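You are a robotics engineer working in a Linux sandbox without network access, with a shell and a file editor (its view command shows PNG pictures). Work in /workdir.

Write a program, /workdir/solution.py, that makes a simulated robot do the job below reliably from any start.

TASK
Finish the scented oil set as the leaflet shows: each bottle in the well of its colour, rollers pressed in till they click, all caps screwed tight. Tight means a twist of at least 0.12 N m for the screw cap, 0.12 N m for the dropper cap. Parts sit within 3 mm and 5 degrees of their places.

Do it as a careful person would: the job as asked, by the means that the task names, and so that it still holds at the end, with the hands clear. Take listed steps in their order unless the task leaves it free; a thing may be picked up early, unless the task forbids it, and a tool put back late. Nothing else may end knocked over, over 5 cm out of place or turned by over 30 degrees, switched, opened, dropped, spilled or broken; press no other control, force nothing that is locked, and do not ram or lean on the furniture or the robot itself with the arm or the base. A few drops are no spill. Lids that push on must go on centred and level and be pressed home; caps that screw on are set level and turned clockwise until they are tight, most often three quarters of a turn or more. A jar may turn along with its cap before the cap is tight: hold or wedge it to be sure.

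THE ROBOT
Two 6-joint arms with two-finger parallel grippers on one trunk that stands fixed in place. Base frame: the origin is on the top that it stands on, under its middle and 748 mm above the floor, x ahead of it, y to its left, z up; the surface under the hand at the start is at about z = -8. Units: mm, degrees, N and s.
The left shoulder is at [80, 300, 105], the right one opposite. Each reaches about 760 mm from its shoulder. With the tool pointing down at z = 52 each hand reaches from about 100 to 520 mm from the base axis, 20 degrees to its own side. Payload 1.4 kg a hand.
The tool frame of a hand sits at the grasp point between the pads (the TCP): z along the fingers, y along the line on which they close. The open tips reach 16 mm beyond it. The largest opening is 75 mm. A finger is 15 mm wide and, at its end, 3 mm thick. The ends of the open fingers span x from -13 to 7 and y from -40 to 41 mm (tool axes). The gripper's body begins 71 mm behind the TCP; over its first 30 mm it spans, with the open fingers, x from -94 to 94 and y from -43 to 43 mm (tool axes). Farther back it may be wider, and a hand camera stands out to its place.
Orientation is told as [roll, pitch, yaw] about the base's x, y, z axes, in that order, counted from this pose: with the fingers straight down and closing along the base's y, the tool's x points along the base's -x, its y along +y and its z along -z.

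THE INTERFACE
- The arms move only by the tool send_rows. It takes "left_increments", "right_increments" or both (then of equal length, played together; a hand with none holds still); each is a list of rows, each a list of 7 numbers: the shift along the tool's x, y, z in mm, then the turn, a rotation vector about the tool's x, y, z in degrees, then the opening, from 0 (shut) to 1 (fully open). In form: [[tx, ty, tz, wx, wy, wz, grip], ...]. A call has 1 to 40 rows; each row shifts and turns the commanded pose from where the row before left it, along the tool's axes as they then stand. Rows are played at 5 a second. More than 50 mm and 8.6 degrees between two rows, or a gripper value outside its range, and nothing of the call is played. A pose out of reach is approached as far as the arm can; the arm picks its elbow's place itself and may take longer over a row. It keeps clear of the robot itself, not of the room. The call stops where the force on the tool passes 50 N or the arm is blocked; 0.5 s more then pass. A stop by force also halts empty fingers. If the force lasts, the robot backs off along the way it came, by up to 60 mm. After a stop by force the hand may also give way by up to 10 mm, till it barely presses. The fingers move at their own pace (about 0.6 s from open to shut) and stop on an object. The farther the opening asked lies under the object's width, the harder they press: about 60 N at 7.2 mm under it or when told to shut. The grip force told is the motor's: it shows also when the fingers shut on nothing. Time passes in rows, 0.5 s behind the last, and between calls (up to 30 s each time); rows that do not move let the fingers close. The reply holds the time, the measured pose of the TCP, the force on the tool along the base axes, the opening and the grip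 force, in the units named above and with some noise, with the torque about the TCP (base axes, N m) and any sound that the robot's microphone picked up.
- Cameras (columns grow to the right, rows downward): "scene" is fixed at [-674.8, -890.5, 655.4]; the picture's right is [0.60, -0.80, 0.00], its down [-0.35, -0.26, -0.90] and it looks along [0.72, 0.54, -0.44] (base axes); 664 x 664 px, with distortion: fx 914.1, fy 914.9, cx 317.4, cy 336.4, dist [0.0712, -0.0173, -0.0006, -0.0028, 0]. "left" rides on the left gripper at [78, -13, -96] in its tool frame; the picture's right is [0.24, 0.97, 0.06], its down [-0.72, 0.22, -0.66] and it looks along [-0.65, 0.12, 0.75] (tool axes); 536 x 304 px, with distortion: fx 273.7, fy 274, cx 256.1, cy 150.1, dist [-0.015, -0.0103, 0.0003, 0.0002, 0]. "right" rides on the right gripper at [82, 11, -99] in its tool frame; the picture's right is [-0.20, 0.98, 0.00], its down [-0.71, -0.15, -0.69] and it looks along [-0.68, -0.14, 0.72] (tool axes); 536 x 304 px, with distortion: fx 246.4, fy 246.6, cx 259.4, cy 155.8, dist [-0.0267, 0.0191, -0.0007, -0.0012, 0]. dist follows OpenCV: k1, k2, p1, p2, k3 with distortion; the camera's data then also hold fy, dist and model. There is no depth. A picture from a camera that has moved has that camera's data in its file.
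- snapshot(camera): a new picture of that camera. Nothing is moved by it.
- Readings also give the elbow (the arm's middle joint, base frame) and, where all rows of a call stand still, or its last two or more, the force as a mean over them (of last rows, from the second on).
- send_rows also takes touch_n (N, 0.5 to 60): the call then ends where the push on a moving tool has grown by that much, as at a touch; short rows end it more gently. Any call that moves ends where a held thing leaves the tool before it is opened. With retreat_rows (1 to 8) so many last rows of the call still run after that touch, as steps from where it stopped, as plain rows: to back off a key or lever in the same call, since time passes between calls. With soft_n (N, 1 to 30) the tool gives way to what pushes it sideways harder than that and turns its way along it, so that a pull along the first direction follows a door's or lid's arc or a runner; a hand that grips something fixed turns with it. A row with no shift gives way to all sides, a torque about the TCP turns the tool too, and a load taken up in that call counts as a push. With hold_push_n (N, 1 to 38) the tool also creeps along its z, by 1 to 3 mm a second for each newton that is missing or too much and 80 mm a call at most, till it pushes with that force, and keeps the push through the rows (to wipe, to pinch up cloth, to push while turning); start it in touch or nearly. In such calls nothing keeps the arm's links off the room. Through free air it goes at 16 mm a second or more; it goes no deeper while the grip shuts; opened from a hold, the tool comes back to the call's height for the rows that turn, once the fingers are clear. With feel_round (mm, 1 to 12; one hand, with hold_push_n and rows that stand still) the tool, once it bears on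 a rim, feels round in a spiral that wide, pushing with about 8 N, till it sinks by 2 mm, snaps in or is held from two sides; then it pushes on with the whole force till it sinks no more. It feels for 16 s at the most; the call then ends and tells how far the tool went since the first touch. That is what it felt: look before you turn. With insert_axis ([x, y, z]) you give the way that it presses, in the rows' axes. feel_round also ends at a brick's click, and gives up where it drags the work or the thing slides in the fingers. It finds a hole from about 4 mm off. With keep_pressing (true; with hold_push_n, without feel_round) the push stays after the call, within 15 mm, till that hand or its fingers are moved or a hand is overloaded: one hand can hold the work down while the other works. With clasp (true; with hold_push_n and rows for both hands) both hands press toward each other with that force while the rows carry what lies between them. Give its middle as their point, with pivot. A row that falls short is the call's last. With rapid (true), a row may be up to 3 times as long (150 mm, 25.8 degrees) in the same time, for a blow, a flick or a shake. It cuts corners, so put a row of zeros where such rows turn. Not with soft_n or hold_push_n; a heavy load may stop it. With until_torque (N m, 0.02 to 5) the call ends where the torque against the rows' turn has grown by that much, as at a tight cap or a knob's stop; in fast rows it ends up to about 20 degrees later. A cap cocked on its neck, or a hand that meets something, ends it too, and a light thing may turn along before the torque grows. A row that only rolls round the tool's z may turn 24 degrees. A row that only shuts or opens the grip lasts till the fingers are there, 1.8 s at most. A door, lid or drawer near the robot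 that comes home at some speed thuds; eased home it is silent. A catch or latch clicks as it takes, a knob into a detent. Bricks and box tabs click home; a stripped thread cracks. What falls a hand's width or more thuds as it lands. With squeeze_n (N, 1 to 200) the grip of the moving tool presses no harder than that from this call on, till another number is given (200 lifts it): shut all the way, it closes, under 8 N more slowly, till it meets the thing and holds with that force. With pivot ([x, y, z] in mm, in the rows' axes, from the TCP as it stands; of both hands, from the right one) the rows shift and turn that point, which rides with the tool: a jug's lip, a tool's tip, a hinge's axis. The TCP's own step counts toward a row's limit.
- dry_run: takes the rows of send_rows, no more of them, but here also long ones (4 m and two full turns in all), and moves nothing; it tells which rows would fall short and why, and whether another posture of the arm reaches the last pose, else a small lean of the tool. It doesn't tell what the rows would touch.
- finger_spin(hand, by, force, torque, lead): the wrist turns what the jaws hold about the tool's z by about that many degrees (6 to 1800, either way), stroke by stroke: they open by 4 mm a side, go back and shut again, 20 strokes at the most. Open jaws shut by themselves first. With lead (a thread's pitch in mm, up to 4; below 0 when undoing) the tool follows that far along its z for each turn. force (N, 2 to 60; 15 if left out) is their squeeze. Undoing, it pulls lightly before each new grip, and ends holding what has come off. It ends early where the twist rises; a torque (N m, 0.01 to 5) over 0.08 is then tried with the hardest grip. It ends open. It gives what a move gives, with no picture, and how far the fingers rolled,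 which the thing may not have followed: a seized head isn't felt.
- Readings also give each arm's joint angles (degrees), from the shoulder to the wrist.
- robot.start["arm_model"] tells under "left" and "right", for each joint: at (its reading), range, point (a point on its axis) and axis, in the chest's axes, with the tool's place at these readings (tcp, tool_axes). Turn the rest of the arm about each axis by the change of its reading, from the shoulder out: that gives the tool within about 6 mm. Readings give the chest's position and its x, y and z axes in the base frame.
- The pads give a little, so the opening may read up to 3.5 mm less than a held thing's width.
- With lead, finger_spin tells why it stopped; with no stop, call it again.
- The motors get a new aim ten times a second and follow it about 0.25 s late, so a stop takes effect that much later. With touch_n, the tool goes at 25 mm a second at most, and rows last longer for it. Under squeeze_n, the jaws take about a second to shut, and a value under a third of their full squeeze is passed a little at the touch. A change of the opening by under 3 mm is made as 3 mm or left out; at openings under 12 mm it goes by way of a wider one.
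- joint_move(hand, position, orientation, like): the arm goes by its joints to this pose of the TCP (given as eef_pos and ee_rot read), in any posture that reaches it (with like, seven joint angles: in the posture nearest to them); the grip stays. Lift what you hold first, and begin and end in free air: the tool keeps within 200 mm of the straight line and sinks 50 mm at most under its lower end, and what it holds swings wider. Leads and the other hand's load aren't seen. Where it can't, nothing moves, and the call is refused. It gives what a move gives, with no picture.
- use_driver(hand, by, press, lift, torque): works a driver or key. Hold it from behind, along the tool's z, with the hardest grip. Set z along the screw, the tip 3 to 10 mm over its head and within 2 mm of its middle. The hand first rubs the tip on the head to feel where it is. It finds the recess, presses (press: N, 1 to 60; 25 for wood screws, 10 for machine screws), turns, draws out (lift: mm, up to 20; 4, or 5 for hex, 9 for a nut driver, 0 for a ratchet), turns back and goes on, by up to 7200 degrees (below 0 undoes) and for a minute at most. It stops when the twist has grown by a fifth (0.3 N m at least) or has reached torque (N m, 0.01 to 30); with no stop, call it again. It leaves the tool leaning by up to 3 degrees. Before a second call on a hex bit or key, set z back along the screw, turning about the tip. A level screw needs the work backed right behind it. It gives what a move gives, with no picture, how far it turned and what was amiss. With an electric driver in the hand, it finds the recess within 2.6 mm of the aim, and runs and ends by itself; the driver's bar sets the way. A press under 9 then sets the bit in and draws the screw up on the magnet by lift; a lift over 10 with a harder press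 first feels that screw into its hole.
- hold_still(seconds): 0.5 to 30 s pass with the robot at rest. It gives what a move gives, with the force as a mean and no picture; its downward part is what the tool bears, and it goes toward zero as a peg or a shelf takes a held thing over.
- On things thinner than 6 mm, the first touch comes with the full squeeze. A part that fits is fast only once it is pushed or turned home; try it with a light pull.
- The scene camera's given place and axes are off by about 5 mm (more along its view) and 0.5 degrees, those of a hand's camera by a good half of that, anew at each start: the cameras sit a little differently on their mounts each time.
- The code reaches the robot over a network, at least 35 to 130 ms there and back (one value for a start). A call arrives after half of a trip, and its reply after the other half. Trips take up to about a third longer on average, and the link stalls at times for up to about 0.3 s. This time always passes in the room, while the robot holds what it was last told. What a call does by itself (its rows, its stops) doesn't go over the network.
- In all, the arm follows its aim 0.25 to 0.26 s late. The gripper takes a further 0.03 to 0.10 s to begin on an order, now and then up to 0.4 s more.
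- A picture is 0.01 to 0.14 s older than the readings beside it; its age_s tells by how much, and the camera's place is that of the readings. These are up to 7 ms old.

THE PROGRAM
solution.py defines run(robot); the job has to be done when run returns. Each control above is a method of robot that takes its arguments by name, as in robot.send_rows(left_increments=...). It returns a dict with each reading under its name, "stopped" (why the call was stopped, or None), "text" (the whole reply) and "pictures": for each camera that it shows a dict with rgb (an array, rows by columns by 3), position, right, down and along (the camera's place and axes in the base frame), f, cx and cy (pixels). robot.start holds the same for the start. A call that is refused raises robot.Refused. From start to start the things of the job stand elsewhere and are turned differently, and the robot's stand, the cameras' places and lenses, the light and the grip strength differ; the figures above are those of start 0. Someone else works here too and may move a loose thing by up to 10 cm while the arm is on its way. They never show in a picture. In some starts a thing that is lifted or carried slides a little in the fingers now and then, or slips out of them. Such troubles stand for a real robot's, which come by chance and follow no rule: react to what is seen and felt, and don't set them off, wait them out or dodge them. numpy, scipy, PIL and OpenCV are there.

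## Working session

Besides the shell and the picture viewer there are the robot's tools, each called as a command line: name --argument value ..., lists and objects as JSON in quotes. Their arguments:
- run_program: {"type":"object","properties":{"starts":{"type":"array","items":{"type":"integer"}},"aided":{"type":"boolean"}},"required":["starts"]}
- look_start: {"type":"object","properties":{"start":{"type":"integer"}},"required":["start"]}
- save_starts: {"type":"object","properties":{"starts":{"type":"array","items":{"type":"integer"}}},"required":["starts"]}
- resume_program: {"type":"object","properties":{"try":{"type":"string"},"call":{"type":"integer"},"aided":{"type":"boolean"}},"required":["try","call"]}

Start 0 reads:
t: 0.0
left_eef_pos: [397.6, 294.8, 113.9]
left_ee_rot: [-0.6, 0.3, 0.0]
left_force: [-0.3, -0.5, 0.4]
left_moment: [0.01, -0.02, 0.0]
left_grip_width: 74.9
left_grasp_force: 0.1
left_joint angles: [0.5, 24.9, 0.0, 76.7, 78.7, 89.4, 0.5]
left_elbow: [191.2, 299.0, 345.0]
right_eef_pos: [396.8, -295.1, 124.0]
right_ee_rot: [0.5, 1.0, -0.1]
right_force: [0.5, 0.0, -0.4]
right_moment: [0.01, 0.02, -0.01]
right_grip_width: 74.9
right_grasp_force: 0.1
right_joint angles: [0.5, 25.5, 0.0, 73.7, 81.8, 89.5, 0.6]
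right_elbow: [194.0, -299.1, 343.0]
chest position: [0.1, -0.0, 104.9]
chest axes: [[1.0, 0.0, 0.0], [0.0, 1.0, 0.0], [0.0, 0.0, 1.0]]
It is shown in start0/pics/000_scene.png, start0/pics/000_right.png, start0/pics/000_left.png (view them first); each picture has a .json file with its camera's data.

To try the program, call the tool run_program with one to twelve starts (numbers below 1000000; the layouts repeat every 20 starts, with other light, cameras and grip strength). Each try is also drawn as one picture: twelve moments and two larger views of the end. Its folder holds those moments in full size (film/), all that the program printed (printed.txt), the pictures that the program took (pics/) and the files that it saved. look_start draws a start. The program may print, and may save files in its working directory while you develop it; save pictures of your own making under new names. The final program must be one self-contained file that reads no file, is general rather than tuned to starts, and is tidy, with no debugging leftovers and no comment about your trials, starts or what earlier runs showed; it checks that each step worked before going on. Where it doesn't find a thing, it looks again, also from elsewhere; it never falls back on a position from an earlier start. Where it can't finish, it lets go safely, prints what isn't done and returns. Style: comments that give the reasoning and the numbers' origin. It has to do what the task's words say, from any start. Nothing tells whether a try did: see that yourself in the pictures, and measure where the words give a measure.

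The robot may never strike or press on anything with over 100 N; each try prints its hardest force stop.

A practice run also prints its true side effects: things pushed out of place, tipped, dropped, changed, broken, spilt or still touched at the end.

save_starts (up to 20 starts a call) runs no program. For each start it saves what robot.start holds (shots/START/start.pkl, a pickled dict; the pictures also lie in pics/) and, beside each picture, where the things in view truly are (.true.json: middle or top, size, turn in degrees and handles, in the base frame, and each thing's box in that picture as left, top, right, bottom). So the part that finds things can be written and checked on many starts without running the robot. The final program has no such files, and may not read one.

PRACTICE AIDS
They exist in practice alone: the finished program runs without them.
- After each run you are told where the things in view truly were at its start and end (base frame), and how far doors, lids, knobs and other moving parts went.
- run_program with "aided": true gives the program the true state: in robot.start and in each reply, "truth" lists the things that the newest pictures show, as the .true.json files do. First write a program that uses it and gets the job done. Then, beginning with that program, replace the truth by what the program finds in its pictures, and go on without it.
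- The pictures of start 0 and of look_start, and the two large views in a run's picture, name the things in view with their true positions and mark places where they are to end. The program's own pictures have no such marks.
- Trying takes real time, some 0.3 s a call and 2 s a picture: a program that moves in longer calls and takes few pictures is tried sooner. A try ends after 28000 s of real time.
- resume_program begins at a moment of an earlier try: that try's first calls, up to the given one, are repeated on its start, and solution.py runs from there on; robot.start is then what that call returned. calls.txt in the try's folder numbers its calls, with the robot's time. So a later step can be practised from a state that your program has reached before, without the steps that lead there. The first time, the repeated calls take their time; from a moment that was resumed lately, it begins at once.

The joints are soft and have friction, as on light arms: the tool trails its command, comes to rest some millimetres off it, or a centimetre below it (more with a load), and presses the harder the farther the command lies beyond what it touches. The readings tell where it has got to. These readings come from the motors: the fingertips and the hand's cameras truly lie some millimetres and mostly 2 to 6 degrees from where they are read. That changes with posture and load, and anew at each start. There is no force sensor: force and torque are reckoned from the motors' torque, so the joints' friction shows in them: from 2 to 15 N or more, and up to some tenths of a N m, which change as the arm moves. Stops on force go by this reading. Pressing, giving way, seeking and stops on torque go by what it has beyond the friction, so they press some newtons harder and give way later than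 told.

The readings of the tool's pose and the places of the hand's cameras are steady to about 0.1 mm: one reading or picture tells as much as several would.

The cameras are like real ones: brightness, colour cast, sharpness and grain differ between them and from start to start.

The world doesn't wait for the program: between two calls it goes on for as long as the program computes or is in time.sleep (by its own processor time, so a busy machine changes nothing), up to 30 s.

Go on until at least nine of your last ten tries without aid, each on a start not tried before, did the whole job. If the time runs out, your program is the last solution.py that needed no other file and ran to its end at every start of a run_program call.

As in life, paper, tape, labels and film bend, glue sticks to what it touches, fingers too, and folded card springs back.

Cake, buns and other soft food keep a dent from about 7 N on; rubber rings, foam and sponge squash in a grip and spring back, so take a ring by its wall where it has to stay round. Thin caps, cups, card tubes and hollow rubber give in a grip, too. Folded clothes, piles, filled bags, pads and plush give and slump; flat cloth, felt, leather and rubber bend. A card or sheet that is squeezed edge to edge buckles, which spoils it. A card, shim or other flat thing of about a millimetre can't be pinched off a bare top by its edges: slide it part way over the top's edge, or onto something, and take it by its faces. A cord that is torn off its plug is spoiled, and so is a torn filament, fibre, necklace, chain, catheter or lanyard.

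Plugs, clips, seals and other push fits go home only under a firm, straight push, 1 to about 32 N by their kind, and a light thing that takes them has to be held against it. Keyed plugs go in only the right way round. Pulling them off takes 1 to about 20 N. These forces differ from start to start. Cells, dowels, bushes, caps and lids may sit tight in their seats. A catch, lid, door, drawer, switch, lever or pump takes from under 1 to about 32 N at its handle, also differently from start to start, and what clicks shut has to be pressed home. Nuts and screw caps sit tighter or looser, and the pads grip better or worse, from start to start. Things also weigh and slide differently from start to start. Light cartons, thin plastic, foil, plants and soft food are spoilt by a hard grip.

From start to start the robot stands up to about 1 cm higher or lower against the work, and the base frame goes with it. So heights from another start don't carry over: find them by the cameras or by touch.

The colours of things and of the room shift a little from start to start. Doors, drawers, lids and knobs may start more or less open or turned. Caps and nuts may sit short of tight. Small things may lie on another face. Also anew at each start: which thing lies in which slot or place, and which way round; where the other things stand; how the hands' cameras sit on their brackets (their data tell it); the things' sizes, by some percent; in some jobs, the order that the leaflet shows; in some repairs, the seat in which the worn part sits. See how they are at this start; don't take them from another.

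```bash
cd /workdir; ls -laR . | head -50; cat start0/pics/*.json; nproc; free -g; python3 -c "import cv2, numpy, scipy; print(cv2.__version__, numpy.__version__, scipy.__version__)"
```

```text
.:
total 16
drwxr-xr-x  4 agent agent 4096 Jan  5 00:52 .
drwxr-xr-x 22 root  root  4096 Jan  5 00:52 ..
drwxr-xr-x  2 agent agent 4096 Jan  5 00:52 pics
drwxr-xr-x  3 agent agent 4096 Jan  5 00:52 start0

./pics:
total 8
drwxr-xr-x 2 agent agent 4096 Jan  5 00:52 .
drwxr-xr-x 4 agent agent 4096 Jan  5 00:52 ..

./start0:
total 12
drwxr-xr-x 3 agent agent 4096 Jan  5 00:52 .
drwxr-xr-x 4 agent agent 4096 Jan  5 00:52 ..
drwxr-xr-x 2 agent agent 4096 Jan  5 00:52 pics

./start0/pics:
total 1028
drwxr-xr-x 2 agent agent   4096 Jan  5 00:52 .
drwxr-xr-x 3 agent agent   4096 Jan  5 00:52 ..
-rw-r--r-- 1 agent agent    273 Jan  1  1970 000_left.json
-rw-r--r-- 1 agent agent 204966 Jan  1  1970 000_left.png
-rw-r--r-- 1 agent agent    277 Jan  1  1970 000_right.json
-rw-r--r-- 1 agent agent 203576 Jan  1  1970 000_right.png
-rw-r--r-- 1 agent agent    277 Jan  1  1970 000_scene.json
-rw-r--r-- 1 agent agent 615723 Jan  1  1970 000_scene.png
{"position": [319.5, 281.5, 209.4], "right": [-0.2425, 0.9677, -0.0694], "down": [0.7209, 0.2277, 0.6547], "along": [0.6492, 0.1088, -0.7528], "f": 273.7, "cx": 256.1, "cy": 150.1, "fy": 274.0, "dist": [-0.015, -0.0103, 0.0003, 0.0002, 0], "model": "radial", "age_s": 0.02}{"position": [317.3, -284.6, 224.9], "right": [0.2017, 0.9794, 0.0101], "down": [0.7182, -0.1548, 0.6783], "along": [0.6659, -0.1296, -0.7347], "f": 246.4, "cx": 259.4, "cy": 155.8, "fy": 246.6, "dist": [-0.0267, 0.0191, -0.0007, -0.0012, 0], "model": "radial", "age_s": 0.034}{"position": [-674.8, -890.5, 655.4], "right": [0.5992, -0.8006, 0.0], "down": [-0.3493, -0.2614, -0.8998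], "along": [0.7204, 0.5391, -0.4363], "f": 914.1, "cx": 317.4, "cy": 336.4, "fy": 914.9, "dist": [0.0712, -0.0173, -0.0006, -0.0028, 0], "model": "radial", "age_s": 0.051}2
               total        used        free      shared  buff/cache   available
Mem:               3           0           3           0           0           3
Swap:              0           0           0
4.12.0 2.3.5 1.16.1
```

View /workdir/start0/pics/000_scene.png

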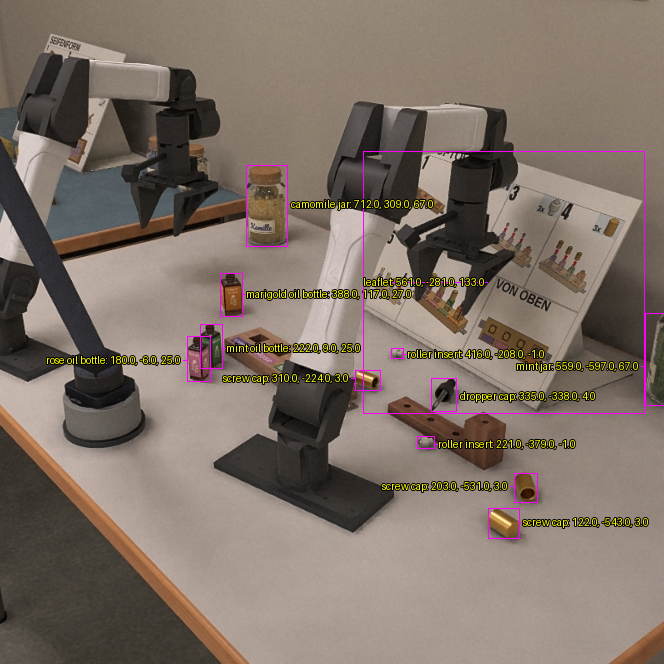

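View /workdir/start0/pics/000_right.png

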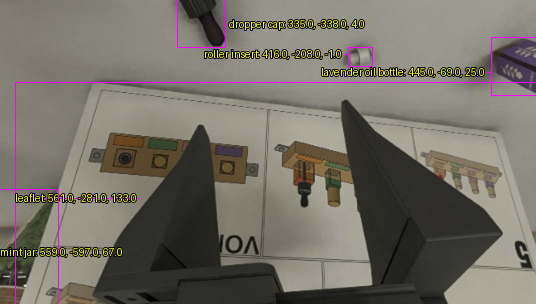

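View /workdir/start0/pics/000_left.png

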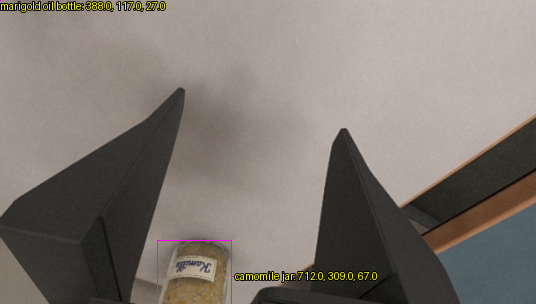

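save_starts --starts '[0,1,2,3,4,5,6,7,8,9,10,11,12,13,14,15,16,17,18,19]'

```text
shots/0: start.pkl, pics/000_scene.true.json, pics/000_right.true.json, pics/000_left.true.json
shots/1: start.pkl, pics/000_scene.true.json, pics/000_right.true.json, pics/000_left.true.json
shots/2: start.pkl, pics/000_scene.true.json, pics/000_right.true.json, pics/000_left.true.json
shots/3: start.pkl, pics/000_scene.true.json, pics/000_right.true.json, pics/000_left.true.json
shots/4: start.pkl, pics/000_scene.true.json, pics/000_right.true.json, pics/000_left.true.json
shots/5: start.pkl, pics/000_scene.true.json, pics/000_right.true.json, pics/000_left.true.json
shots/6: start.pkl, pics/000_scene.true.json, pics/000_right.true.json, pics/000_left.true.json
shots/7: start.pkl, pics/000_scene.true.json, pics/000_right.true.json, pics/000_left.true.json
shots/8: start.pkl, pics/000_scene.true.json, pics/000_right.true.json, pics/000_left.true.json
shots/9: start.pkl, pics/000_scene.true.json, pics/000_right.true.json, pics/000_left.true.json
shots/10: start.pkl, pics/000_scene.true.json, pics/000_right.true.json, pics/000_left.true.json
shots/11: start.pkl, pics/000_scene.true.json, pics/000_right.true.json, pics/000_left.true.json
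shots/12: start.pkl, pics/000_scene.true.json, pics/000_right.true.json, pics/000_left.true.json
shots/13: start.pkl, pics/000_scene.true.json, pics/000_right.true.json, pics/000_left.true.json
shots/14: start.pkl, pics/000_scene.true.json, pics/000_right.true.json, pics/000_left.true.json
shots/15: start.pkl, pics/000_scene.true.json, pics/000_right.true.json, pics/000_left.true.json
shots/16: start.pkl, pics/000_scene.true.json, pics/000_right.true.json, pics/000_left.true.json
shots/17: start.pkl, pics/000_scene.true.json, pics/000_right.true.json, pics/000_left.true.json
shots/18: start.pkl, pics/000_scene.true.json, pics/000_right.true.json, pics/000_left.true.json
shots/19: start.pkl, pics/000_scene.true.json, pics/000_right.true.json, pics/000_left.true.json
```

look_start --start 1

```text
t: 0.0
left_eef_pos: [396.4, 295.1, 120.6]
left_ee_rot: [-0.5, 0.4, 0.0]
left_force: [-0.4, -0.3, -0.3]
left_moment: [-0.02, 0.06, -0.02]
left_grip_width: 74.9
left_grasp_force: 0.1
left_joint angles: [0.5, 24.7, 0.0, 75.5, 80.2, 89.5, 0.6]
left_elbow: [190.0, 298.8, 344.9]
right_eef_pos: [396.2, -295.3, 124.0]
right_ee_rot: [0.3, 1.2, 0.0]
right_force: [-0.3, 0.3, 0.2]
right_moment: [0.02, -0.04, 0.01]
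right_grip_width: 74.9
right_grasp_force: 0.0
right_joint angles: [0.5, 25.5, 0.0, 73.7, 82.0, 89.7, 0.6]
right_elbow: [194.0, -298.9, 343.1]
chest position: [0.0, -0.1, 104.9]
chest axes: [[1.0, 0.0, 0.0], [0.0, 1.0, 0.0], [0.0, 0.0, 1.0]]
pictures: runs/002_start1/pics/000_scene.png, runs/002_start1/pics/000_right.png, runs/002_start1/pics/000_left.png
```

```bash
cd /workdir; cat shots/0/pics/000_scene.true.json; echo; cat shots/0/pics/000_right.true.json; echo; python3 -c "
import pickle
d=pickle.load(open('shots/0/start.pkl','rb'))
for k,v in d.items():
    if k=='pictures':
        for c,p in v.items(): print(c,{a:(b if a!='rgb' else b.shape) for a,b in p.items()})
    else: print(k,v)
"; ls shots/0/pics
```

```text
{"time_s": 0.0, "things": [{"name": "lavender oil bottle", "centre": [445.0, -69.0, 25.0], "size": [23.0, 23.0, 66.0], "yaw": -160.0, "tilt": 0, "foot_top_z": [-8.0, 58.0]}, {"name": "rose oil bottle", "centre": [180.0, -6.0, 25.0], "size": [23.0, 23.0, 66.0], "yaw": -168.0, "tilt": 0, "foot_top_z": [-8.0, 58.0], "box": [187, 336, 210, 381]}, {"name": "mint oil bottle", "centre": [222.0, 9.0, 25.0], "size": [23.0, 23.0, 66.0], "yaw": -88.0, "tilt": 0, "foot_top_z": [-8.0, 58.0], "box": [200, 324, 222, 368]}, {"name": "marigold oil bottle", "centre": [388.0, 117.0, 27.0], "size": [31.0, 31.0, 70.0], "yaw": -35.0, "tilt": 0, "foot_top_z": [-8.0, 62.0], "box": [220, 273, 242, 316]}, {"name": "screw cap", "centre": [122.0, -543.0, 3.0], "size": [22.0, 22.0, 29.0], "yaw": 76.0, "tilt": 90, "foot_top_z": [-8.0, 14.0], "box": [488, 508, 519, 538]}, {"name": "roller insert", "centre": [416.0, -208.0, -1.0], "size": [15.0, 15.0, 20.0], "yaw": -83.0, "tilt": 90, "foot_top_z": [-8.0, 7.0], "box": [391, 348, 403, 358]}, {"name": "screw cap", "centre": [310.0, -224.0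, 3.0], "size": [22.0, 22.0, 29.0], "yaw": -91.0, "tilt": 90, "foot_top_z": [-8.0, 14.0], "box": [355, 370, 380, 390]}, {"name": "roller insert", "centre": [221.0, -379.0, -1.0], "size": [15.0, 15.0, 20.0], "yaw": -42.0, "tilt": 90, "foot_top_z": [-8.0, 7.0], "box": [417, 436, 434, 448]}, {"name": "screw cap", "centre": [203.0, -531.0, 3.0], "size": [22.0, 22.0, 29.0], "yaw": -143.0, "tilt": 90, "foot_top_z": [-8.0, 14.0], "box": [514, 473, 537, 502]}, {"name": "dropper cap", "centre": [335.0, -338.0, 4.0], "size": [24.0, 24.0, 93.0], "yaw": -168.0, "tilt": 90, "foot_top_z": [-8.0, 16.0], "box": [431, 378, 456, 411]}, {"name": "leaflet", "centre": [561.0, -281.0, 133.0], "size": [446.0, 205.0, 282.0], "yaw": -109.0, "tilt": 0, "foot_top_z": [-8.0, 274.0], "box": [363, 151, 644, 413]}, {"name": "camomile jar", "centre": [712.0, 309.0, 67.0], "size": [84.0, 84.0, 150.0], "yaw": -70.0, "tilt": 0, "foot_top_z": [-8.0, 142.0], "box": [246, 165, 287, 246]}, {"name": "mint jar", "centre": [559.0, -597.0, 67.0], "size": [84.0, 84.0, 150.0], "yaw": -170.0, "tilt": 0, "foot_top_z": [-8.0, 142.0], "box": [645, 313, 666, 405]}]}
{"time_s": 0.0, "things": [{"name": "lavender oil bottle", "centre": [445.0, -69.0, 25.0], "size": [23.0, 23.0, 66.0], "yaw": -160.0, "tilt": 0, "foot_top_z": [-8.0, 58.0], "box": [491, 37, 539, 95]}, {"name": "rose oil bottle", "centre": [180.0, -6.0, 25.0], "size": [23.0, 23.0, 66.0], "yaw": -168.0, "tilt": 0, "foot_top_z": [-8.0, 58.0]}, {"name": "mint oil bottle", "centre": [222.0, 9.0, 25.0], "size": [23.0, 23.0, 66.0], "yaw": -88.0, "tilt": 0, "foot_top_z": [-8.0, 58.0]}, {"name": "marigold oil bottle", "centre": [388.0, 117.0, 27.0], "size": [31.0, 31.0, 70.0], "yaw": -35.0, "tilt": 0, "foot_top_z": [-8.0, 62.0]}, {"name": "screw cap", "centre": [122.0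, -543.0, 3.0], "size": [22.0, 22.0, 29.0], "yaw": 76.0, "tilt": 90, "foot_top_z": [-8.0, 14.0]}, {"name": "roller insert", "centre": [416.0, -208.0, -1.0], "size": [15.0, 15.0, 20.0], "yaw": -83.0, "tilt": 90, "foot_top_z": [-8.0, 7.0], "box": [348, 47, 372, 66]}, {"name": "screw cap", "centre": [310.0, -224.0, 3.0], "size": [22.0, 22.0, 29.0], "yaw": -91.0, "tilt": 90, "foot_top_z": [-8.0, 14.0]}, {"name": "roller insert", "centre": [221.0, -379.0, -1.0], "size": [15.0, 15.0, 20.0], "yaw": -42.0, "tilt": 90, "foot_top_z": [-8.0, 7.0]}, {"name": "screw cap", "centre": [203.0, -531.0, 3.0], "size": [22.0, 22.0, 29.0], "yaw": -143.0, "tilt": 90, "foot_top_z": [-8.0, 14.0]}, {"name": "dropper cap", "centre": [335.0, -338.0, 4.0], "size": [24.0, 24.0, 93.0], "yaw": -168.0, "tilt": 90, "foot_top_z": [-8.0, 16.0], "box": [177, -3, 225, 47]}, {"name": "leaflet", "centre": [561.0, -281.0, 133.0], "size": [446.0, 205.0, 282.0], "yaw": -109.0, "tilt": 0, "foot_top_z": [-8.0, 274.0], "box": [15, 82, 540, 316]}, {"name": "camomile jar", "centre": [712.0, 309.0, 67.0], "size": [84.0, 84.0, 150.0], "yaw": -70.0, "tilt": 0, "foot_top_z": [-8.0, 142.0]}, {"name": "mint jar", "centre": [559.0, -597.0, 67.0], "size": [84.0, 84.0, 150.0], "yaw": -170.0, "tilt": 0, "foot_top_z": [-8.0, 142.0], "box": [-24, 189, 58, 317]}]}
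stopped None
text t: 0.0
left_eef_pos: [397.6, 294.8, 113.9]
left_ee_rot: [-0.6, 0.3, 0.0]
left_force: [-0.3, -0.5, 0.4]
left_moment: [0.01, -0.02, 0.0]
left_grip_width: 74.9
left_grasp_force: 0.1
left_joint angles: [0.5, 24.9, 0.0, 76.7, 78.7, 89.4, 0.5]
left_elbow: [191.2, 299.0, 345.0]
right_eef_pos: [396.8, -295.1, 124.0]
right_ee_rot: [0.5, 1.0, -0.1]
right_force: [0.5, 0.0, -0.4]
right_moment: [0.01, 0.02, -0.01]
right_grip_width: 74.9
right_grasp_force: 0.1
right_joint angles: [0.5, 25.5, 0.0, 73.7, 81.8, 89.5, 0.6]
right_elbow: [194.0, -299.1, 343.0]
chest position: [0.1, -0.0, 104.9]
chest axes: [[1.0, 0.0, 0.0], [0.0, 1.0, 0.0], [0.0, 0.0, 1.0]]
t 0.0
left_eef_pos [397.6, 294.8, 113.9]
left_ee_rot [-0.6, 0.3, 0.0]
left_force [-0.3, -0.5, 0.4]
left_moment [0.01, -0.02, 0.0]
left_grip_width 74.9
left_grasp_force 0.1
left_joint angles [0.5, 24.9, 0.0, 76.7, 78.7, 89.4, 0.5]
left_elbow [191.2, 299.0, 345.0]
right_eef_pos [396.8, -295.1, 124.0]
right_ee_rot [0.5, 1.0, -0.1]
right_force [0.5, 0.0, -0.4]
right_moment [0.01, 0.02, -0.01]
right_grip_width 74.9
right_grasp_force 0.1
right_joint angles [0.5, 25.5, 0.0, 73.7, 81.8, 89.5, 0.6]
right_elbow [194.0, -299.1, 343.0]
chest position [0.1, -0.0, 104.9]
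chest axes [[1.0, 0.0, 0.0], [0.0, 1.0, 0.0], [0.0, 0.0, 1.0]]
scene {'position': array([-674.8, -890.5,  655.4]), 'right': array([ 0.5992, -0.8006,  0.    ]), 'down': array([-0.3493, -0.2614, -0.8998]), 'along': array([ 0.7204,  0.5391, -0.4363]), 'f': 914.1, 'cx': 317.4, 'cy': 336.4, 'fy': 914.9, 'dist': array([ 0.0712, -0.0173, -0.0006, -0.0028,  0.    ]), 'model': 'radial', 'age_s': 0.051, 'rgb': (664, 664, 3)}
right {'position': array([ 317.3, -284.6,  224.9]), 'right': array([0.2017, 0.9794, 0.0101]), 'down': array([ 0.7182, -0.1548,  0.6783]), 'along': array([ 0.6659, -0.1296, -0.7347]), 'f': 246.4, 'cx': 259.4, 'cy': 155.8, 'fy': 246.6, 'dist': array([-0.0267,  0.0191, -0.0007, -0.0012,  0.    ]), 'model': 'radial', 'age_s': 0.034, 'rgb': (304, 536, 3)}
left {'position': array([319.5, 281.5, 209.4]), 'right': array([-0.2425,  0.9677, -0.0694]), 'down': array([0.7209, 0.2277, 0.6547]), 'along': array([ 0.6492,  0.1088, -0.7528]), 'f': 273.7, 'cx': 256.1, 'cy': 150.1, 'fy': 274.0, 'dist': array([-0.015 , -0.0103,  0.0003,  0.0002,  0.    ]), 'model': 'radial', 'age_s': 0.02, 'rgb': (304, 536, 3)}
arm_model {'left': {'at': [0.55, 24.87, 0.0, 76.74, 78.71, 89.44, 0.53], 'range': [[-148.0, 173.0], [-88.0, 118.0], [0.0, 0.0], [2.0, 175.0], [-88.0, 88.0], [2.0, 178.0], [-118.0, 118.0]], 'point': [[60.0, 300.0, -40.9], [80.0, 299.8, 0.0], [80.0, 299.8, 0.0], [191.0, 298.7, 239.5], [443.1, 296.3, 249.0], [482.2, 296.0, 174.8], [442.5, 296.0, 139.7]], 'axis': [[0.0, 0.0, -1.0], [0.0096, 1.0, 0.0], [0.0, 0.0, 0.0], [0.0096, 1.0, 0.0], [0.0096, 1.0, 0.0], [0.9999, -0.0096, -0.0055], [0.0056, 0.0098, 0.9999]], 'slides': [False, False, False, False, False, False, False], 'tcp': [397.7, 294.7, 9.0], 'tool_axes': [[-1.0, 0.0003, 0.0056], [0.0003, 1.0, -0.0098], [-0.0056, -0.0098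, -0.9999]]}, 'right': {'at': [0.52, 25.49, 0.0, 73.68, 81.85, 89.51, 0.6], 'range': [[-148.0, 173.0], [-88.0, 118.0], [0.0, 0.0], [2.0, 175.0], [-88.0, 88.0], [2.0, 178.0], [-118.0, 118.0]], 'point': [[60.0, -300.0, -40.9], [80.0, -299.8, 0.0], [80.0, -299.8, 0.0], [193.6, -298.8, 238.3], [445.0, -296.5, 258.5], [483.2, -296.2, 183.8], [443.1, -296.2, 149.2]], 'axis': [[0.0, 0.0, 1.0], [-0.0091, 1.0, 0.0], [0.0, 0.0, 0.0], [-0.0091, 1.0, 0.0], [-0.0091, 1.0, 0.0], [-0.9998, -0.0091, 0.0178], [-0.0179, 0.0084, -0.9998]], 'slides': [False, False, False, False, False, False, False], 'tcp': [396.7, -295.1, 19.0], 'tool_axes': [[-0.9998, 0.0014, 0.0179], [0.0016, 1.0, 0.0083], [-0.0179, 0.0084, -0.9998]]}}
000_left.json
000_left.png
000_left.true.json
000_right.json
000_right.png
000_right.true.json
000_scene.json
000_scene.png
000_scene.true.json
```

View /workdir/runs/002_start1/pics/000_scene.png

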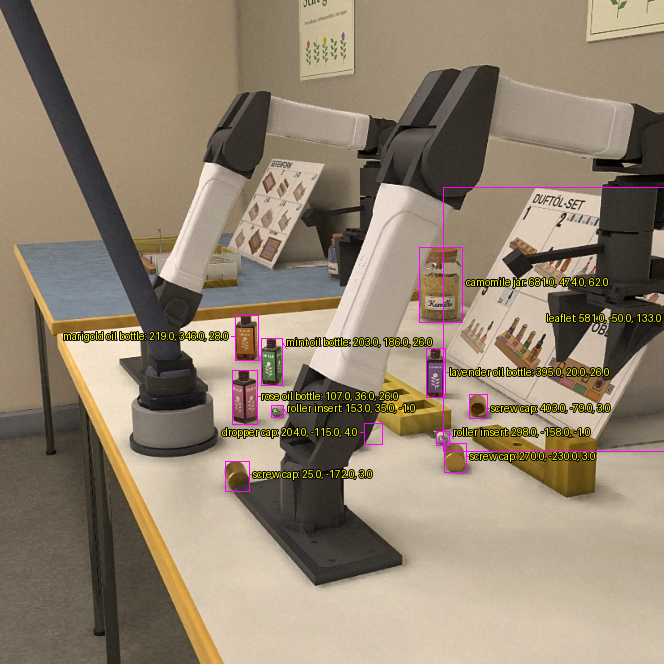

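```bash
cd /workdir; mkdir -p tmp; cat > tmp/sheet.py <<'E'
import cv2, numpy as np, json
for k in range(5):
    ims=[]
    for s in range(4*k,4*k+4):
        im=cv2.imread(f'shots/{s}/pics/000_scene.png')
        print(s, im.shape, json.load(open(f'shots/{s}/pics/000_scene.json'))['position'], json.load(open(f'shots/{s}/pics/000_scene.json'))['f'], [ (cv2.imread(f'shots/{s}/pics/000_{c}.png').shape, json.load(open(f'shots/{s}/pics/000_{c}.json'))['f']) for c in ('left','right')])
        cv2.putText(im,str(s),(10,30),0,1,(0,255,255),2)
        ims.append(im)
    cv2.imwrite(f'tmp/sheet{k}.png',np.vstack([np.hstack(ims[:2]),np.hstack(ims[2:])]))
E
python3 tmp/sheet.py
python3 -c "
import json
for s in range(20):
    d=json.load(open(f'shots/{s}/pics/000_scene.true.json'))
    print('--',s)
    print('; '.join(f\"{t['name'].replace(' oil bottle','')} {[int(v) for v in t['centre']]} {[int(v) for v in t['size']][1:]} y{int(t['yaw'])} t{t['tilt']}\" for t in d['things']))
"
```

```text
0 (664, 664, 3) [-674.8, -890.5, 655.4] 914.1 [((304, 536, 3), 273.7), ((304, 536, 3), 246.4)]
1 (664, 664, 3) [-260.1, -1058.6, 377.6] 887.2 [((304, 536, 3), 217.1), ((304, 536, 3), 246.3)]
2 (664, 664, 3) [-174.0, 1338.1, 377.0] 896.1 [((304, 536, 3), 216.7), ((304, 536, 3), 232.5)]
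3 (664, 664, 3) [122.9, 124.0, 1023.6] 716.4 [((304, 536, 3), 248.0), ((304, 536, 3), 265.2)]
4 (664, 664, 3) [118.4, 826.0, 359.2] 680.1 [((304, 536, 3), 248.0), ((304, 536, 3), 224.4)]
5 (664, 664, 3) [-84.7, 370.4, 1323.5] 845.3 [((304, 536, 3), 256.9), ((304, 536, 3), 216.3)]
6 (664, 664, 3) [-234.7, -1194.3, 387.7] 873.2 [((304, 536, 3), 256.1), ((304, 536, 3), 286.9)]
7 (664, 664, 3) [-369.4, -988.3, 472.3] 914.1 [((304, 536, 3), 242.1), ((304, 536, 3), 227.9)]
8 (664, 664, 3) [-37.8, 735.5, 387.7] 684.6 [((304, 536, 3), 263.4), ((304, 536, 3), 249.7)]
9 (664, 664, 3) [100.2, -103.3, 1076.6] 687.5 [((304, 536, 3), 291.2), ((304, 536, 3), 226.9)]
10 (664, 664, 3) [-122.2, 17.5, 1021.2] 841.0 [((304, 536, 3), 238.7), ((304, 536, 3), 276.7)]
11 (664, 664, 3) [145.2, -725.8, 434.4] 852.1 [((304, 536, 3), 238.8), ((304, 536, 3), 238.9)]
12 (664, 664, 3) [-304.0, -484.6, 512.4] 670.1 [((304, 536, 3), 227.2), ((304, 536, 3), 209.0)]
13 (664, 664, 3) [-884.6, 653.1, 650.3] 804.9 [((304, 536, 3), 233.2), ((304, 536, 3), 255.3)]
14 (664, 664, 3) [91.3, -882.4, 485.2] 630.8 [((304, 536, 3), 239.0), ((304, 536, 3), 240.0)]
15 (664, 664, 3) [13.3, 34.7, 1022.2] 663.7 [((304, 536, 3), 263.5), ((304, 536, 3), 240.5)]
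16 (664, 664, 3) [160.9, -763.6, 317.5] 686.7 [((304, 536, 3), 235.7), ((304, 536, 3), 218.9)]
17 (664, 664, 3) [-676.1, 752.2, 491.2] 852.3 [((304, 536, 3), 253.9), ((304, 536, 3), 287.0)]
18 (664, 664, 3) [-689.5, -847.8, 378.2] 905.1 [((304, 536, 3), 251.8), ((304, 536, 3), 243.9)]
19 (664, 664, 3) [-167.4, -1212.2, 442.7] 887.2 [((304, 536, 3), 262.7), ((304, 536, 3), 227.5)]
-- 0
lavender [445, -69, 25] [23, 66] y-160 t0; rose [180, -6, 25] [23, 66] y-168 t0; mint [222, 9, 25] [23, 66] y-88 t0; marigold [388, 117, 27] [31, 70] y-35 t0; screw cap [122, -543, 3] [22, 29] y76 t90; roller insert [416, -208, -1] [15, 20] y-83 t90; screw cap [310, -224, 3] [22, 29] y-91 t90; roller insert [221, -379, -1] [15, 20] y-42 t90; screw cap [203, -531, 3] [22, 29] y-143 t90; dropper cap [335, -338, 4] [24, 93] y-168 t90; leaflet [561, -281, 133] [205, 282] y-109 t0; camomile jar [712, 309, 67] [84, 150] y-70 t0; mint jar [559, -597, 67] [84, 150] y-170 t0
-- 1
lavender [395, 20, 26] [25, 70] y-30 t0; rose [107, 36, 26] [25, 70] y-64 t0; mint [203, 186, 26] [25, 70] y46 t0; marigold [219, 346, 28] [33, 74] y151 t0; roller insert [298, -158, -1] [15, 21] y56 t90; screw cap [25, -172, 3] [24, 31] y-101 t90; roller insert [153, 35, -1] [15, 21] y47 t90; screw cap [270, -230, 3] [24, 31] y-120 t90; roller insert [390, -262, -1] [15, 21] y-117 t90; screw cap [403, -79, 3] [24, 31] y57 t90; dropper cap [204, -115, 4] [26, 98] y-150 t90; mint jar [650, -415, 62] [86, 142] y-107 t0; leaflet [581, -50, 133] [206, 283] y-98 t0; camomile jar [681, 474, 62] [86, 142] y-30 t0; lavender jar [676, -553, 54] [78, 124] y-94 t0
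-- 2
lavender [334, 563, 26] [24, 67] y-44 t0; rose [277, 344, 26] [24, 67] y138 t0; mint [286, 281, 26] [24, 67] y-166 t0; marigold [415, 230, 28] [32, 71] y-53 t0; roller insert [121, -115, -1] [15, 21] y-95 t90; screw cap [283, 207, 3] [23, 30] y170 t90; roller insert [456, 177, -1] [15, 21] y8 t90; roller insert [214, 231, -1] [15, 21] y175 t90; screw cap [432, -232, 3] [23, 30] y-9 t90; dropper cap [427, -69, 6] [25, 95] y24 t97; lavender jar [594, -385, 58] [83, 133] y-111 t0; mint jar [665, -238, 65] [97, 146] y-88 t0; leaflet [687, 166, 136] [209, 287] y-98 t0
-- 3
lavender [404, 75, 30] [23, 66] y-34 t0; rose [507, 371, 30] [23, 66] y-45 t0; mint [284, 151, 30] [23, 66] y-83 t0; marigold [195, 109, 32] [31, 70] y-91 t0; roller insert [431, -180, 4] [15, 20] y157 t90; screw cap [422, -70, 8] [22, 29] y-55 t90; roller insert [513, 9, 4] [15, 20] y23 t90; screw cap [233, -187, 8] [22, 29] y-13 t90; roller insert [252, 108, 4] [15, 20] y-117 t90; screw cap [231, 46, 8] [22, 29] y73 t90; dropper cap [337, -124, 9] [24, 93] y139 t90; mint jar [686, -288, 68] [90, 142] y-154 t0; lavender jar [642, -456, 60] [87, 127] y-39 t0; leaflet [649, 26, 128] [191, 263] y-89 t0
-- 4
lavender [437, 23, 31] [24, 69] y21 t0; rose [342, 124, 31] [24, 69] y13 t0; mint [158, -18, 31] [24, 69] y-41 t0; marigold [252, 286, 33] [33, 73] y-78 t0; roller insert [239, -41, 4] [15, 21] y31 t90; screw cap [401, -280, 8] [23, 31] y154 t90; roller insert [348, -115, 4] [15, 21] y-98 t90; screw cap [344, -206, 8] [23, 31] y-59 t90; roller insert [424, -212, 4] [15, 21] y-165 t90; screw cap [433, -144, 8] [23, 31] y144 t90; dropper cap [401, -470, 9] [26, 98] y-157 t90; leaflet [598, -114, 119] [178, 246] y-103 t0; mint jar [630, -487, 72] [85, 152] y-48 t0; camomile jar [693, 372, 72] [85, 152] y-21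 t0; lavender jar [574, -637, 63] [80, 134] y-45 t0
-- 5
lavender [82, 125, 29] [25, 70] y166 t0; rose [167, 189, 29] [25, 70] y-163 t0; mint [166, 32, 29] [25, 70] y-67 t0; marigold [299, 151, 31] [33, 74] y115 t0; roller insert [147, -155, 2] [15, 22] y68 t90; screw cap [148, -206, 6] [24, 31] y-37 t90; roller insert [92, -447, 2] [15, 22] y-30 t90; screw cap [204, -377, 6] [24, 31] y-100 t90; roller insert [138, -87, 2] [15, 22] y-105 t90; screw cap [372, -311, 6] [24, 31] y-54 t90; dropper cap [328, -72, 7] [26, 98] y7 t90; camomile jar [568, 393, 71] [92, 154] y-110 t0; leaflet [554, -126, 127] [193, 266] y-99 t0; mint jar [606, -473, 71] [92, 154] y-70 t0; lavender jar [544, -624, 60] [86, 131] y-46 t0
-- 6
rose [109, -16, 27] [24, 69] y26 t0; mint [101, 120, 27] [24, 69] y-153 t0; marigold [356, -22, 29] [33, 73] y-154 t0; screw cap [187, -136, 5] [23, 30] y110 t90; roller insert [230, -399, 0] [15, 21] y-70 t90; screw cap [229, -317, 5] [23, 30] y-154 t90; roller insert [328, -203, 0] [15, 21] y-51 t90; screw cap [335, -137, 5] [23, 30] y-34 t90; dropper cap [220, -185, 6] [25, 98] y-99 t90; leaflet [547, -174, 133] [203, 280] y-89 t0; camomile jar [656, 333, 70] [94, 154] y-38 t0; mint jar [618, -542, 70] [94, 154] y-126 t0
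-- 7
lavender [201, 226, 24] [23, 64] y56 t0; rose [234, 368, 24] [23, 64] y57 t0; mint [372, 203, 24] [23, 64] y-36 t0; marigold [77, 425, 25] [30, 68] y-99 t0; screw cap [153, 161, 2] [22, 28] y155 t90; roller insert [226, -253, -1] [14, 20] y71 t90; roller insert [428, 65, -1] [14, 20] y-92 t90; screw cap [471, -238, 2] [22, 28] y98 t90; dropper cap [132, 90, 3] [24, 91] y-158 t90; leaflet [623, 119, 131] [202, 278] y-78 t0; lavender jar [673, -317, 53] [87, 123] y-35 t0; mint jar [754, -205, 68] [91, 154] y-59 t0; camomile jar [550, 680, 68] [91, 154] y-52 t0
-- 8
lavender [345, 114, 31] [22, 64] y124 t0; rose [223, 205, 31] [22, 64] y55 t0; marigold [340, 265, 33] [30, 67] y150 t0; roller insert [354, 182, 6] [14, 20] y-43 t90; screw cap [518, -331, 10] [22, 28] y-165 t90; roller insert [388, -46, 6] [14, 20] y-54 t90; screw cap [430, -168, 10] [22, 28] y-44 t90; roller insert [401, -82, 6] [14, 20] y-62 t90; screw cap [479, -286, 10] [22, 28] y71 t90; dropper cap [233, -318, 11] [23, 90] y120 t90; leaflet [582, 49, 140] [205, 282] y-80 t0; camomile jar [525, 570, 73] [95, 147] y-6 t0; mint jar [716, -278, 73] [95, 147] y-98 t0; lavender jar [711, -460, 69] [80, 138] y-13 t0
-- 9
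lavender [489, 178, 35] [25, 72] y-43 t0; rose [351, 298, 35] [25, 72] y-166 t0; mint [474, 133, 35] [25, 72] y86 t0; marigold [621, 331, 38] [34, 76] y-131 t0; roller insert [358, -88, 8] [16, 22] y-31 t90; screw cap [397, 3, 12] [24, 32] y-20 t90; roller insert [182, 20, 8] [16, 22] y-58 t90; screw cap [255, 102, 12] [24, 32] y-122 t90; roller insert [400, 82, 8] [16, 22] y-58 t90; screw cap [123, -75, 12] [24, 32] y-4 t90; dropper cap [387, -293, 13] [26, 101] y-128 t90; mint jar [604, -403, 76] [96, 153] y-153 t0; lavender jar [620, -561, 67] [86, 135] y-138 t0; leaflet [655, -22, 141] [206, 283] y-95 t0
-- 10
lavender [255, 235, 27] [23, 64] y10 t0; rose [319, 339, 27] [23, 64] y52 t0; mint [399, 252, 27] [23, 64] y139 t0; marigold [455, 400, 28] [30, 68] y-13 t0; roller insert [247, -318, 1] [14, 20] y64 t90; screw cap [282, -129, 5] [22, 28] y-19 t90; roller insert [273, -78, 1] [14, 20] y-137 t90; screw cap [206, 87, 5] [22, 28] y-159 t90; roller insert [224, -81, 1] [14, 20] y156 t90; screw cap [453, -19, 5] [22, 28] y-117 t90; dropper cap [427, -319, 6] [24, 91] y-45 t90; leaflet [618, 139, 131] [199, 274] y-86 t0; lavender jar [618, -433, 57] [85, 126] y-55 t0; mint jar [703, -341, 68] [92, 148] y-145 t0; camomile jar [672, 576, 68] [92, 148] y-111 t0
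-- 11
lavender [346, 248, 30] [23, 66] y-150 t0; rose [183, 106, 30] [23, 66] y-112 t0; mint [440, 162, 30] [23, 66] y-85 t0; marigold [397, 414, 32] [31, 70] y-177 t0; roller insert [238, -26, 4] [15, 21] y109 t90; screw cap [141, -58, 8] [22, 29] y67 t90; roller insert [383, -51, 4] [15, 21] y-165 t90; screw cap [328, -85, 8] [22, 29] y-110 t90; roller insert [375, -142, 4] [15, 21] y-119 t90; screw cap [451, -21, 8] [22, 29] y-170 t90; dropper cap [185, 45, 9] [24, 94] y175 t90; leaflet [642, 191, 133] [197, 272] y-79 t0; lavender jar [723, -386, 64] [82, 133] y-15 t0; camomile jar [562, 633, 66] [83, 138] y-51 t0; mint jar [779, -274, 66] [83, 138] y-49 t0
-- 12
lavender [429, 569, 31] [26, 72] y-168 t0; rose [366, 604, 31] [26, 72] y-21 t0; mint [428, 250, 31] [26, 72] y161 t0; marigold [331, 444, 33] [34, 77] y168 t0; roller insert [80, -21, 3] [16, 22] y115 t90; screw cap [301, 16, 7] [25, 32] y171 t90; roller insert [382, -33, 3] [16, 22] y-20 t90; screw cap [271, -174, 7] [25, 32] y36 t90; screw cap [383, 197, 7] [25, 32] y-42 t90; dropper cap [286, 85, 8] [27, 102] y128 t90; lavender jar [638, -215, 64] [85, 137] y-123 t0; mint jar [619, -106, 65] [88, 140] y-81 t0
-- 13
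lavender [317, 72, 33] [26, 73] y-40 t0; rose [246, 342, 33] [26, 73] y-104 t0; mint [36, 106, 33] [26, 73] y-159 t0; marigold [358, 463, 36] [34, 78] y43 t0; roller insert [116, 80, 5] [16, 23] y119 t90; screw cap [391, -173, 9] [25, 32] y33 t90; screw cap [391, 45, 9] [25, 32] y124 t90; screw cap [279, -140, 9] [25, 32] y93 t90; dropper cap [105, -101, 10] [27, 103] y-125 t90; leaflet [524, 150, 138] [205, 282] y-72 t0; lavender jar [703, -386, 64] [86, 135] y-13 t0; mint jar [724, -228, 73] [85, 151] y-109 t0; camomile jar [465, 707, 73] [85, 151] y-22 t0
-- 14
lavender [222, -110, 34] [26, 73] y172 t0; rose [414, -55, 34] [26, 73] y99 t0; mint [240, -11, 34] [26, 73] y112 t0; marigold [379, 223, 36] [34, 77] y-76 t0; roller insert [423, 107, 6] [16, 23] y79 t90; screw cap [433, -411, 10] [25, 32] y15 t90; roller insert [370, -16, 6] [16, 23] y-83 t90; screw cap [475, -241, 10] [25, 32] y145 t90; roller insert [209, -350, 6] [16, 23] y65 t90; screw cap [300, -442, 10] [25, 32] y42 t90; dropper cap [219, -280, 11] [27, 103] y-27 t90; mint jar [682, -427, 72] [91, 148] y-138 t0; camomile jar [666, 503, 72] [91, 148] y-47 t0; leaflet [642, -39, 130] [192, 265] y-90 t0; lavender jar [629, -581, 66] [87, 137] y-35 t0
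-- 15
lavender [149, 155, 25] [22, 64] y-148 t0; rose [359, 175, 25] [22, 64] y-146 t0; mint [300, 163, 25] [22, 64] y-120 t0; marigold [81, 138, 27] [30, 67] y-155 t0; roller insert [230, -328, 0] [14, 20] y32 t90; screw cap [355, -231, 4] [22, 28] y-47 t90; roller insert [512, -325, 0] [14, 20] y58 t90; screw cap [383, -86, 4] [22, 28] y48 t90; roller insert [226, -233, 0] [14, 20] y104 t90; screw cap [362, -350, 4] [22, 28] y-134 t90; dropper cap [217, -122, 5] [23, 90] y-49 t90; leaflet [587, 123, 122] [187, 257] y-76 t0; mint jar [705, -320, 72] [94, 158] y-109 t0; camomile jar [554, 578, 72] [94, 158] y-118 t0; lavender jar [751, -488, 59] [86, 131] y-118 t0
-- 16
lavender [444, 139, 28] [23, 65] y-35 t0; rose [359, 188, 28] [23, 65] y125 t0; mint [224, 187, 28] [23, 65] y140 t0; marigold [287, 456, 30] [31, 69] y176 t0; roller insert [184, -178, 3] [14, 20] y-177 t90; screw cap [248, 13, 7] [22, 29] y164 t90; roller insert [270, -130, 3] [14, 20] y-95 t90; screw cap [482, -59, 7] [22, 29] y17 t90; roller insert [220, -46, 3] [14, 20] y179 t90; screw cap [442, -14, 7] [22, 29] y-83 t90; dropper cap [162, -258, 8] [24, 92] y58 t90; mint jar [675, -242, 65] [91, 138] y-36 t0; leaflet [620, 102, 129] [194, 267] y-88 t0; lavender jar [754, -435, 64] [89, 137] y-59 t0; camomile jar [585, 643, 65] [91, 138] y-59 t0
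-- 17
lavender [444, -73, 26] [26, 72] y-75 t0; rose [99, 140, 26] [26, 72] y45 t0; mint [193, -11, 26] [26, 72] y94 t0; marigold [124, 47, 28] [34, 77] y-140 t0; roller insert [398, -37, -2] [16, 22] y76 t90; screw cap [201, 148, 2] [24, 32] y137 t90; screw cap [285, -197, 2] [24, 32] y-173 t90; roller insert [321, -435, -2] [16, 22] y10 t90; screw cap [389, -189, 2] [24, 32] y117 t90; dropper cap [299, -478, 3] [27, 102] y1 t90; mint jar [576, -442, 62] [85, 144] y-106 t0; leaflet [634, 54, 119] [187, 258] y-89 t0; lavender jar [622, -605, 51] [79, 121] y-70 t0
-- 18
lavender [375, 255, 32] [26, 73] y-158 t0; rose [437, 406, 32] [26, 73] y129 t0; mint [268, 321, 32] [26, 73] y51 t0; marigold [378, 95, 34] [35, 78] y86 t0; roller insert [438, 180, 3] [16, 23] y102 t90; screw cap [190, -263, 7] [25, 32] y-16 t90; roller insert [375, 212, 3] [16, 23] y-110 t90; screw cap [202, -62, 7] [25, 32] y-67 t90; roller insert [17, -139, 3] [16, 23] y49 t90; screw cap [190, 70, 7] [25, 32] y79 t90; dropper cap [382, 18, 9] [27, 104] y-36 t90; mint jar [601, -281, 69] [90, 148] y-117 t0; leaflet [573, 123, 125] [189, 260] y-98 t0; lavender jar [598, -420, 57] [85, 123] y-106 t0
-- 19
lavender [224, 239, 28] [25, 72] y138 t0; rose [239, 402, 28] [25, 72] y62 t0; mint [351, 150, 28] [25, 72] y-55 t0; marigold [226, 315, 30] [34, 76] y72 t0; roller insert [367, 72, 0] [16, 22] y35 t90; screw cap [296, -209, 4] [24, 32] y-101 t90; roller insert [208, -302, 0] [16, 22] y-87 t90; roller insert [296, -381, 0] [16, 22] y-147 t90; screw cap [205, -112, 4] [24, 32] y-11 t90; dropper cap [416, 0, 5] [26, 102] y-103 t90; leaflet [552, 199, 115] [179, 247] y-68 t0; camomile jar [499, 584, 66] [90, 148] y-104 t0; mint jar [747, -303, 66] [90, 148] y-44 t0; lavender jar [768, -493, 53] [88, 122] y-72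 t0
```

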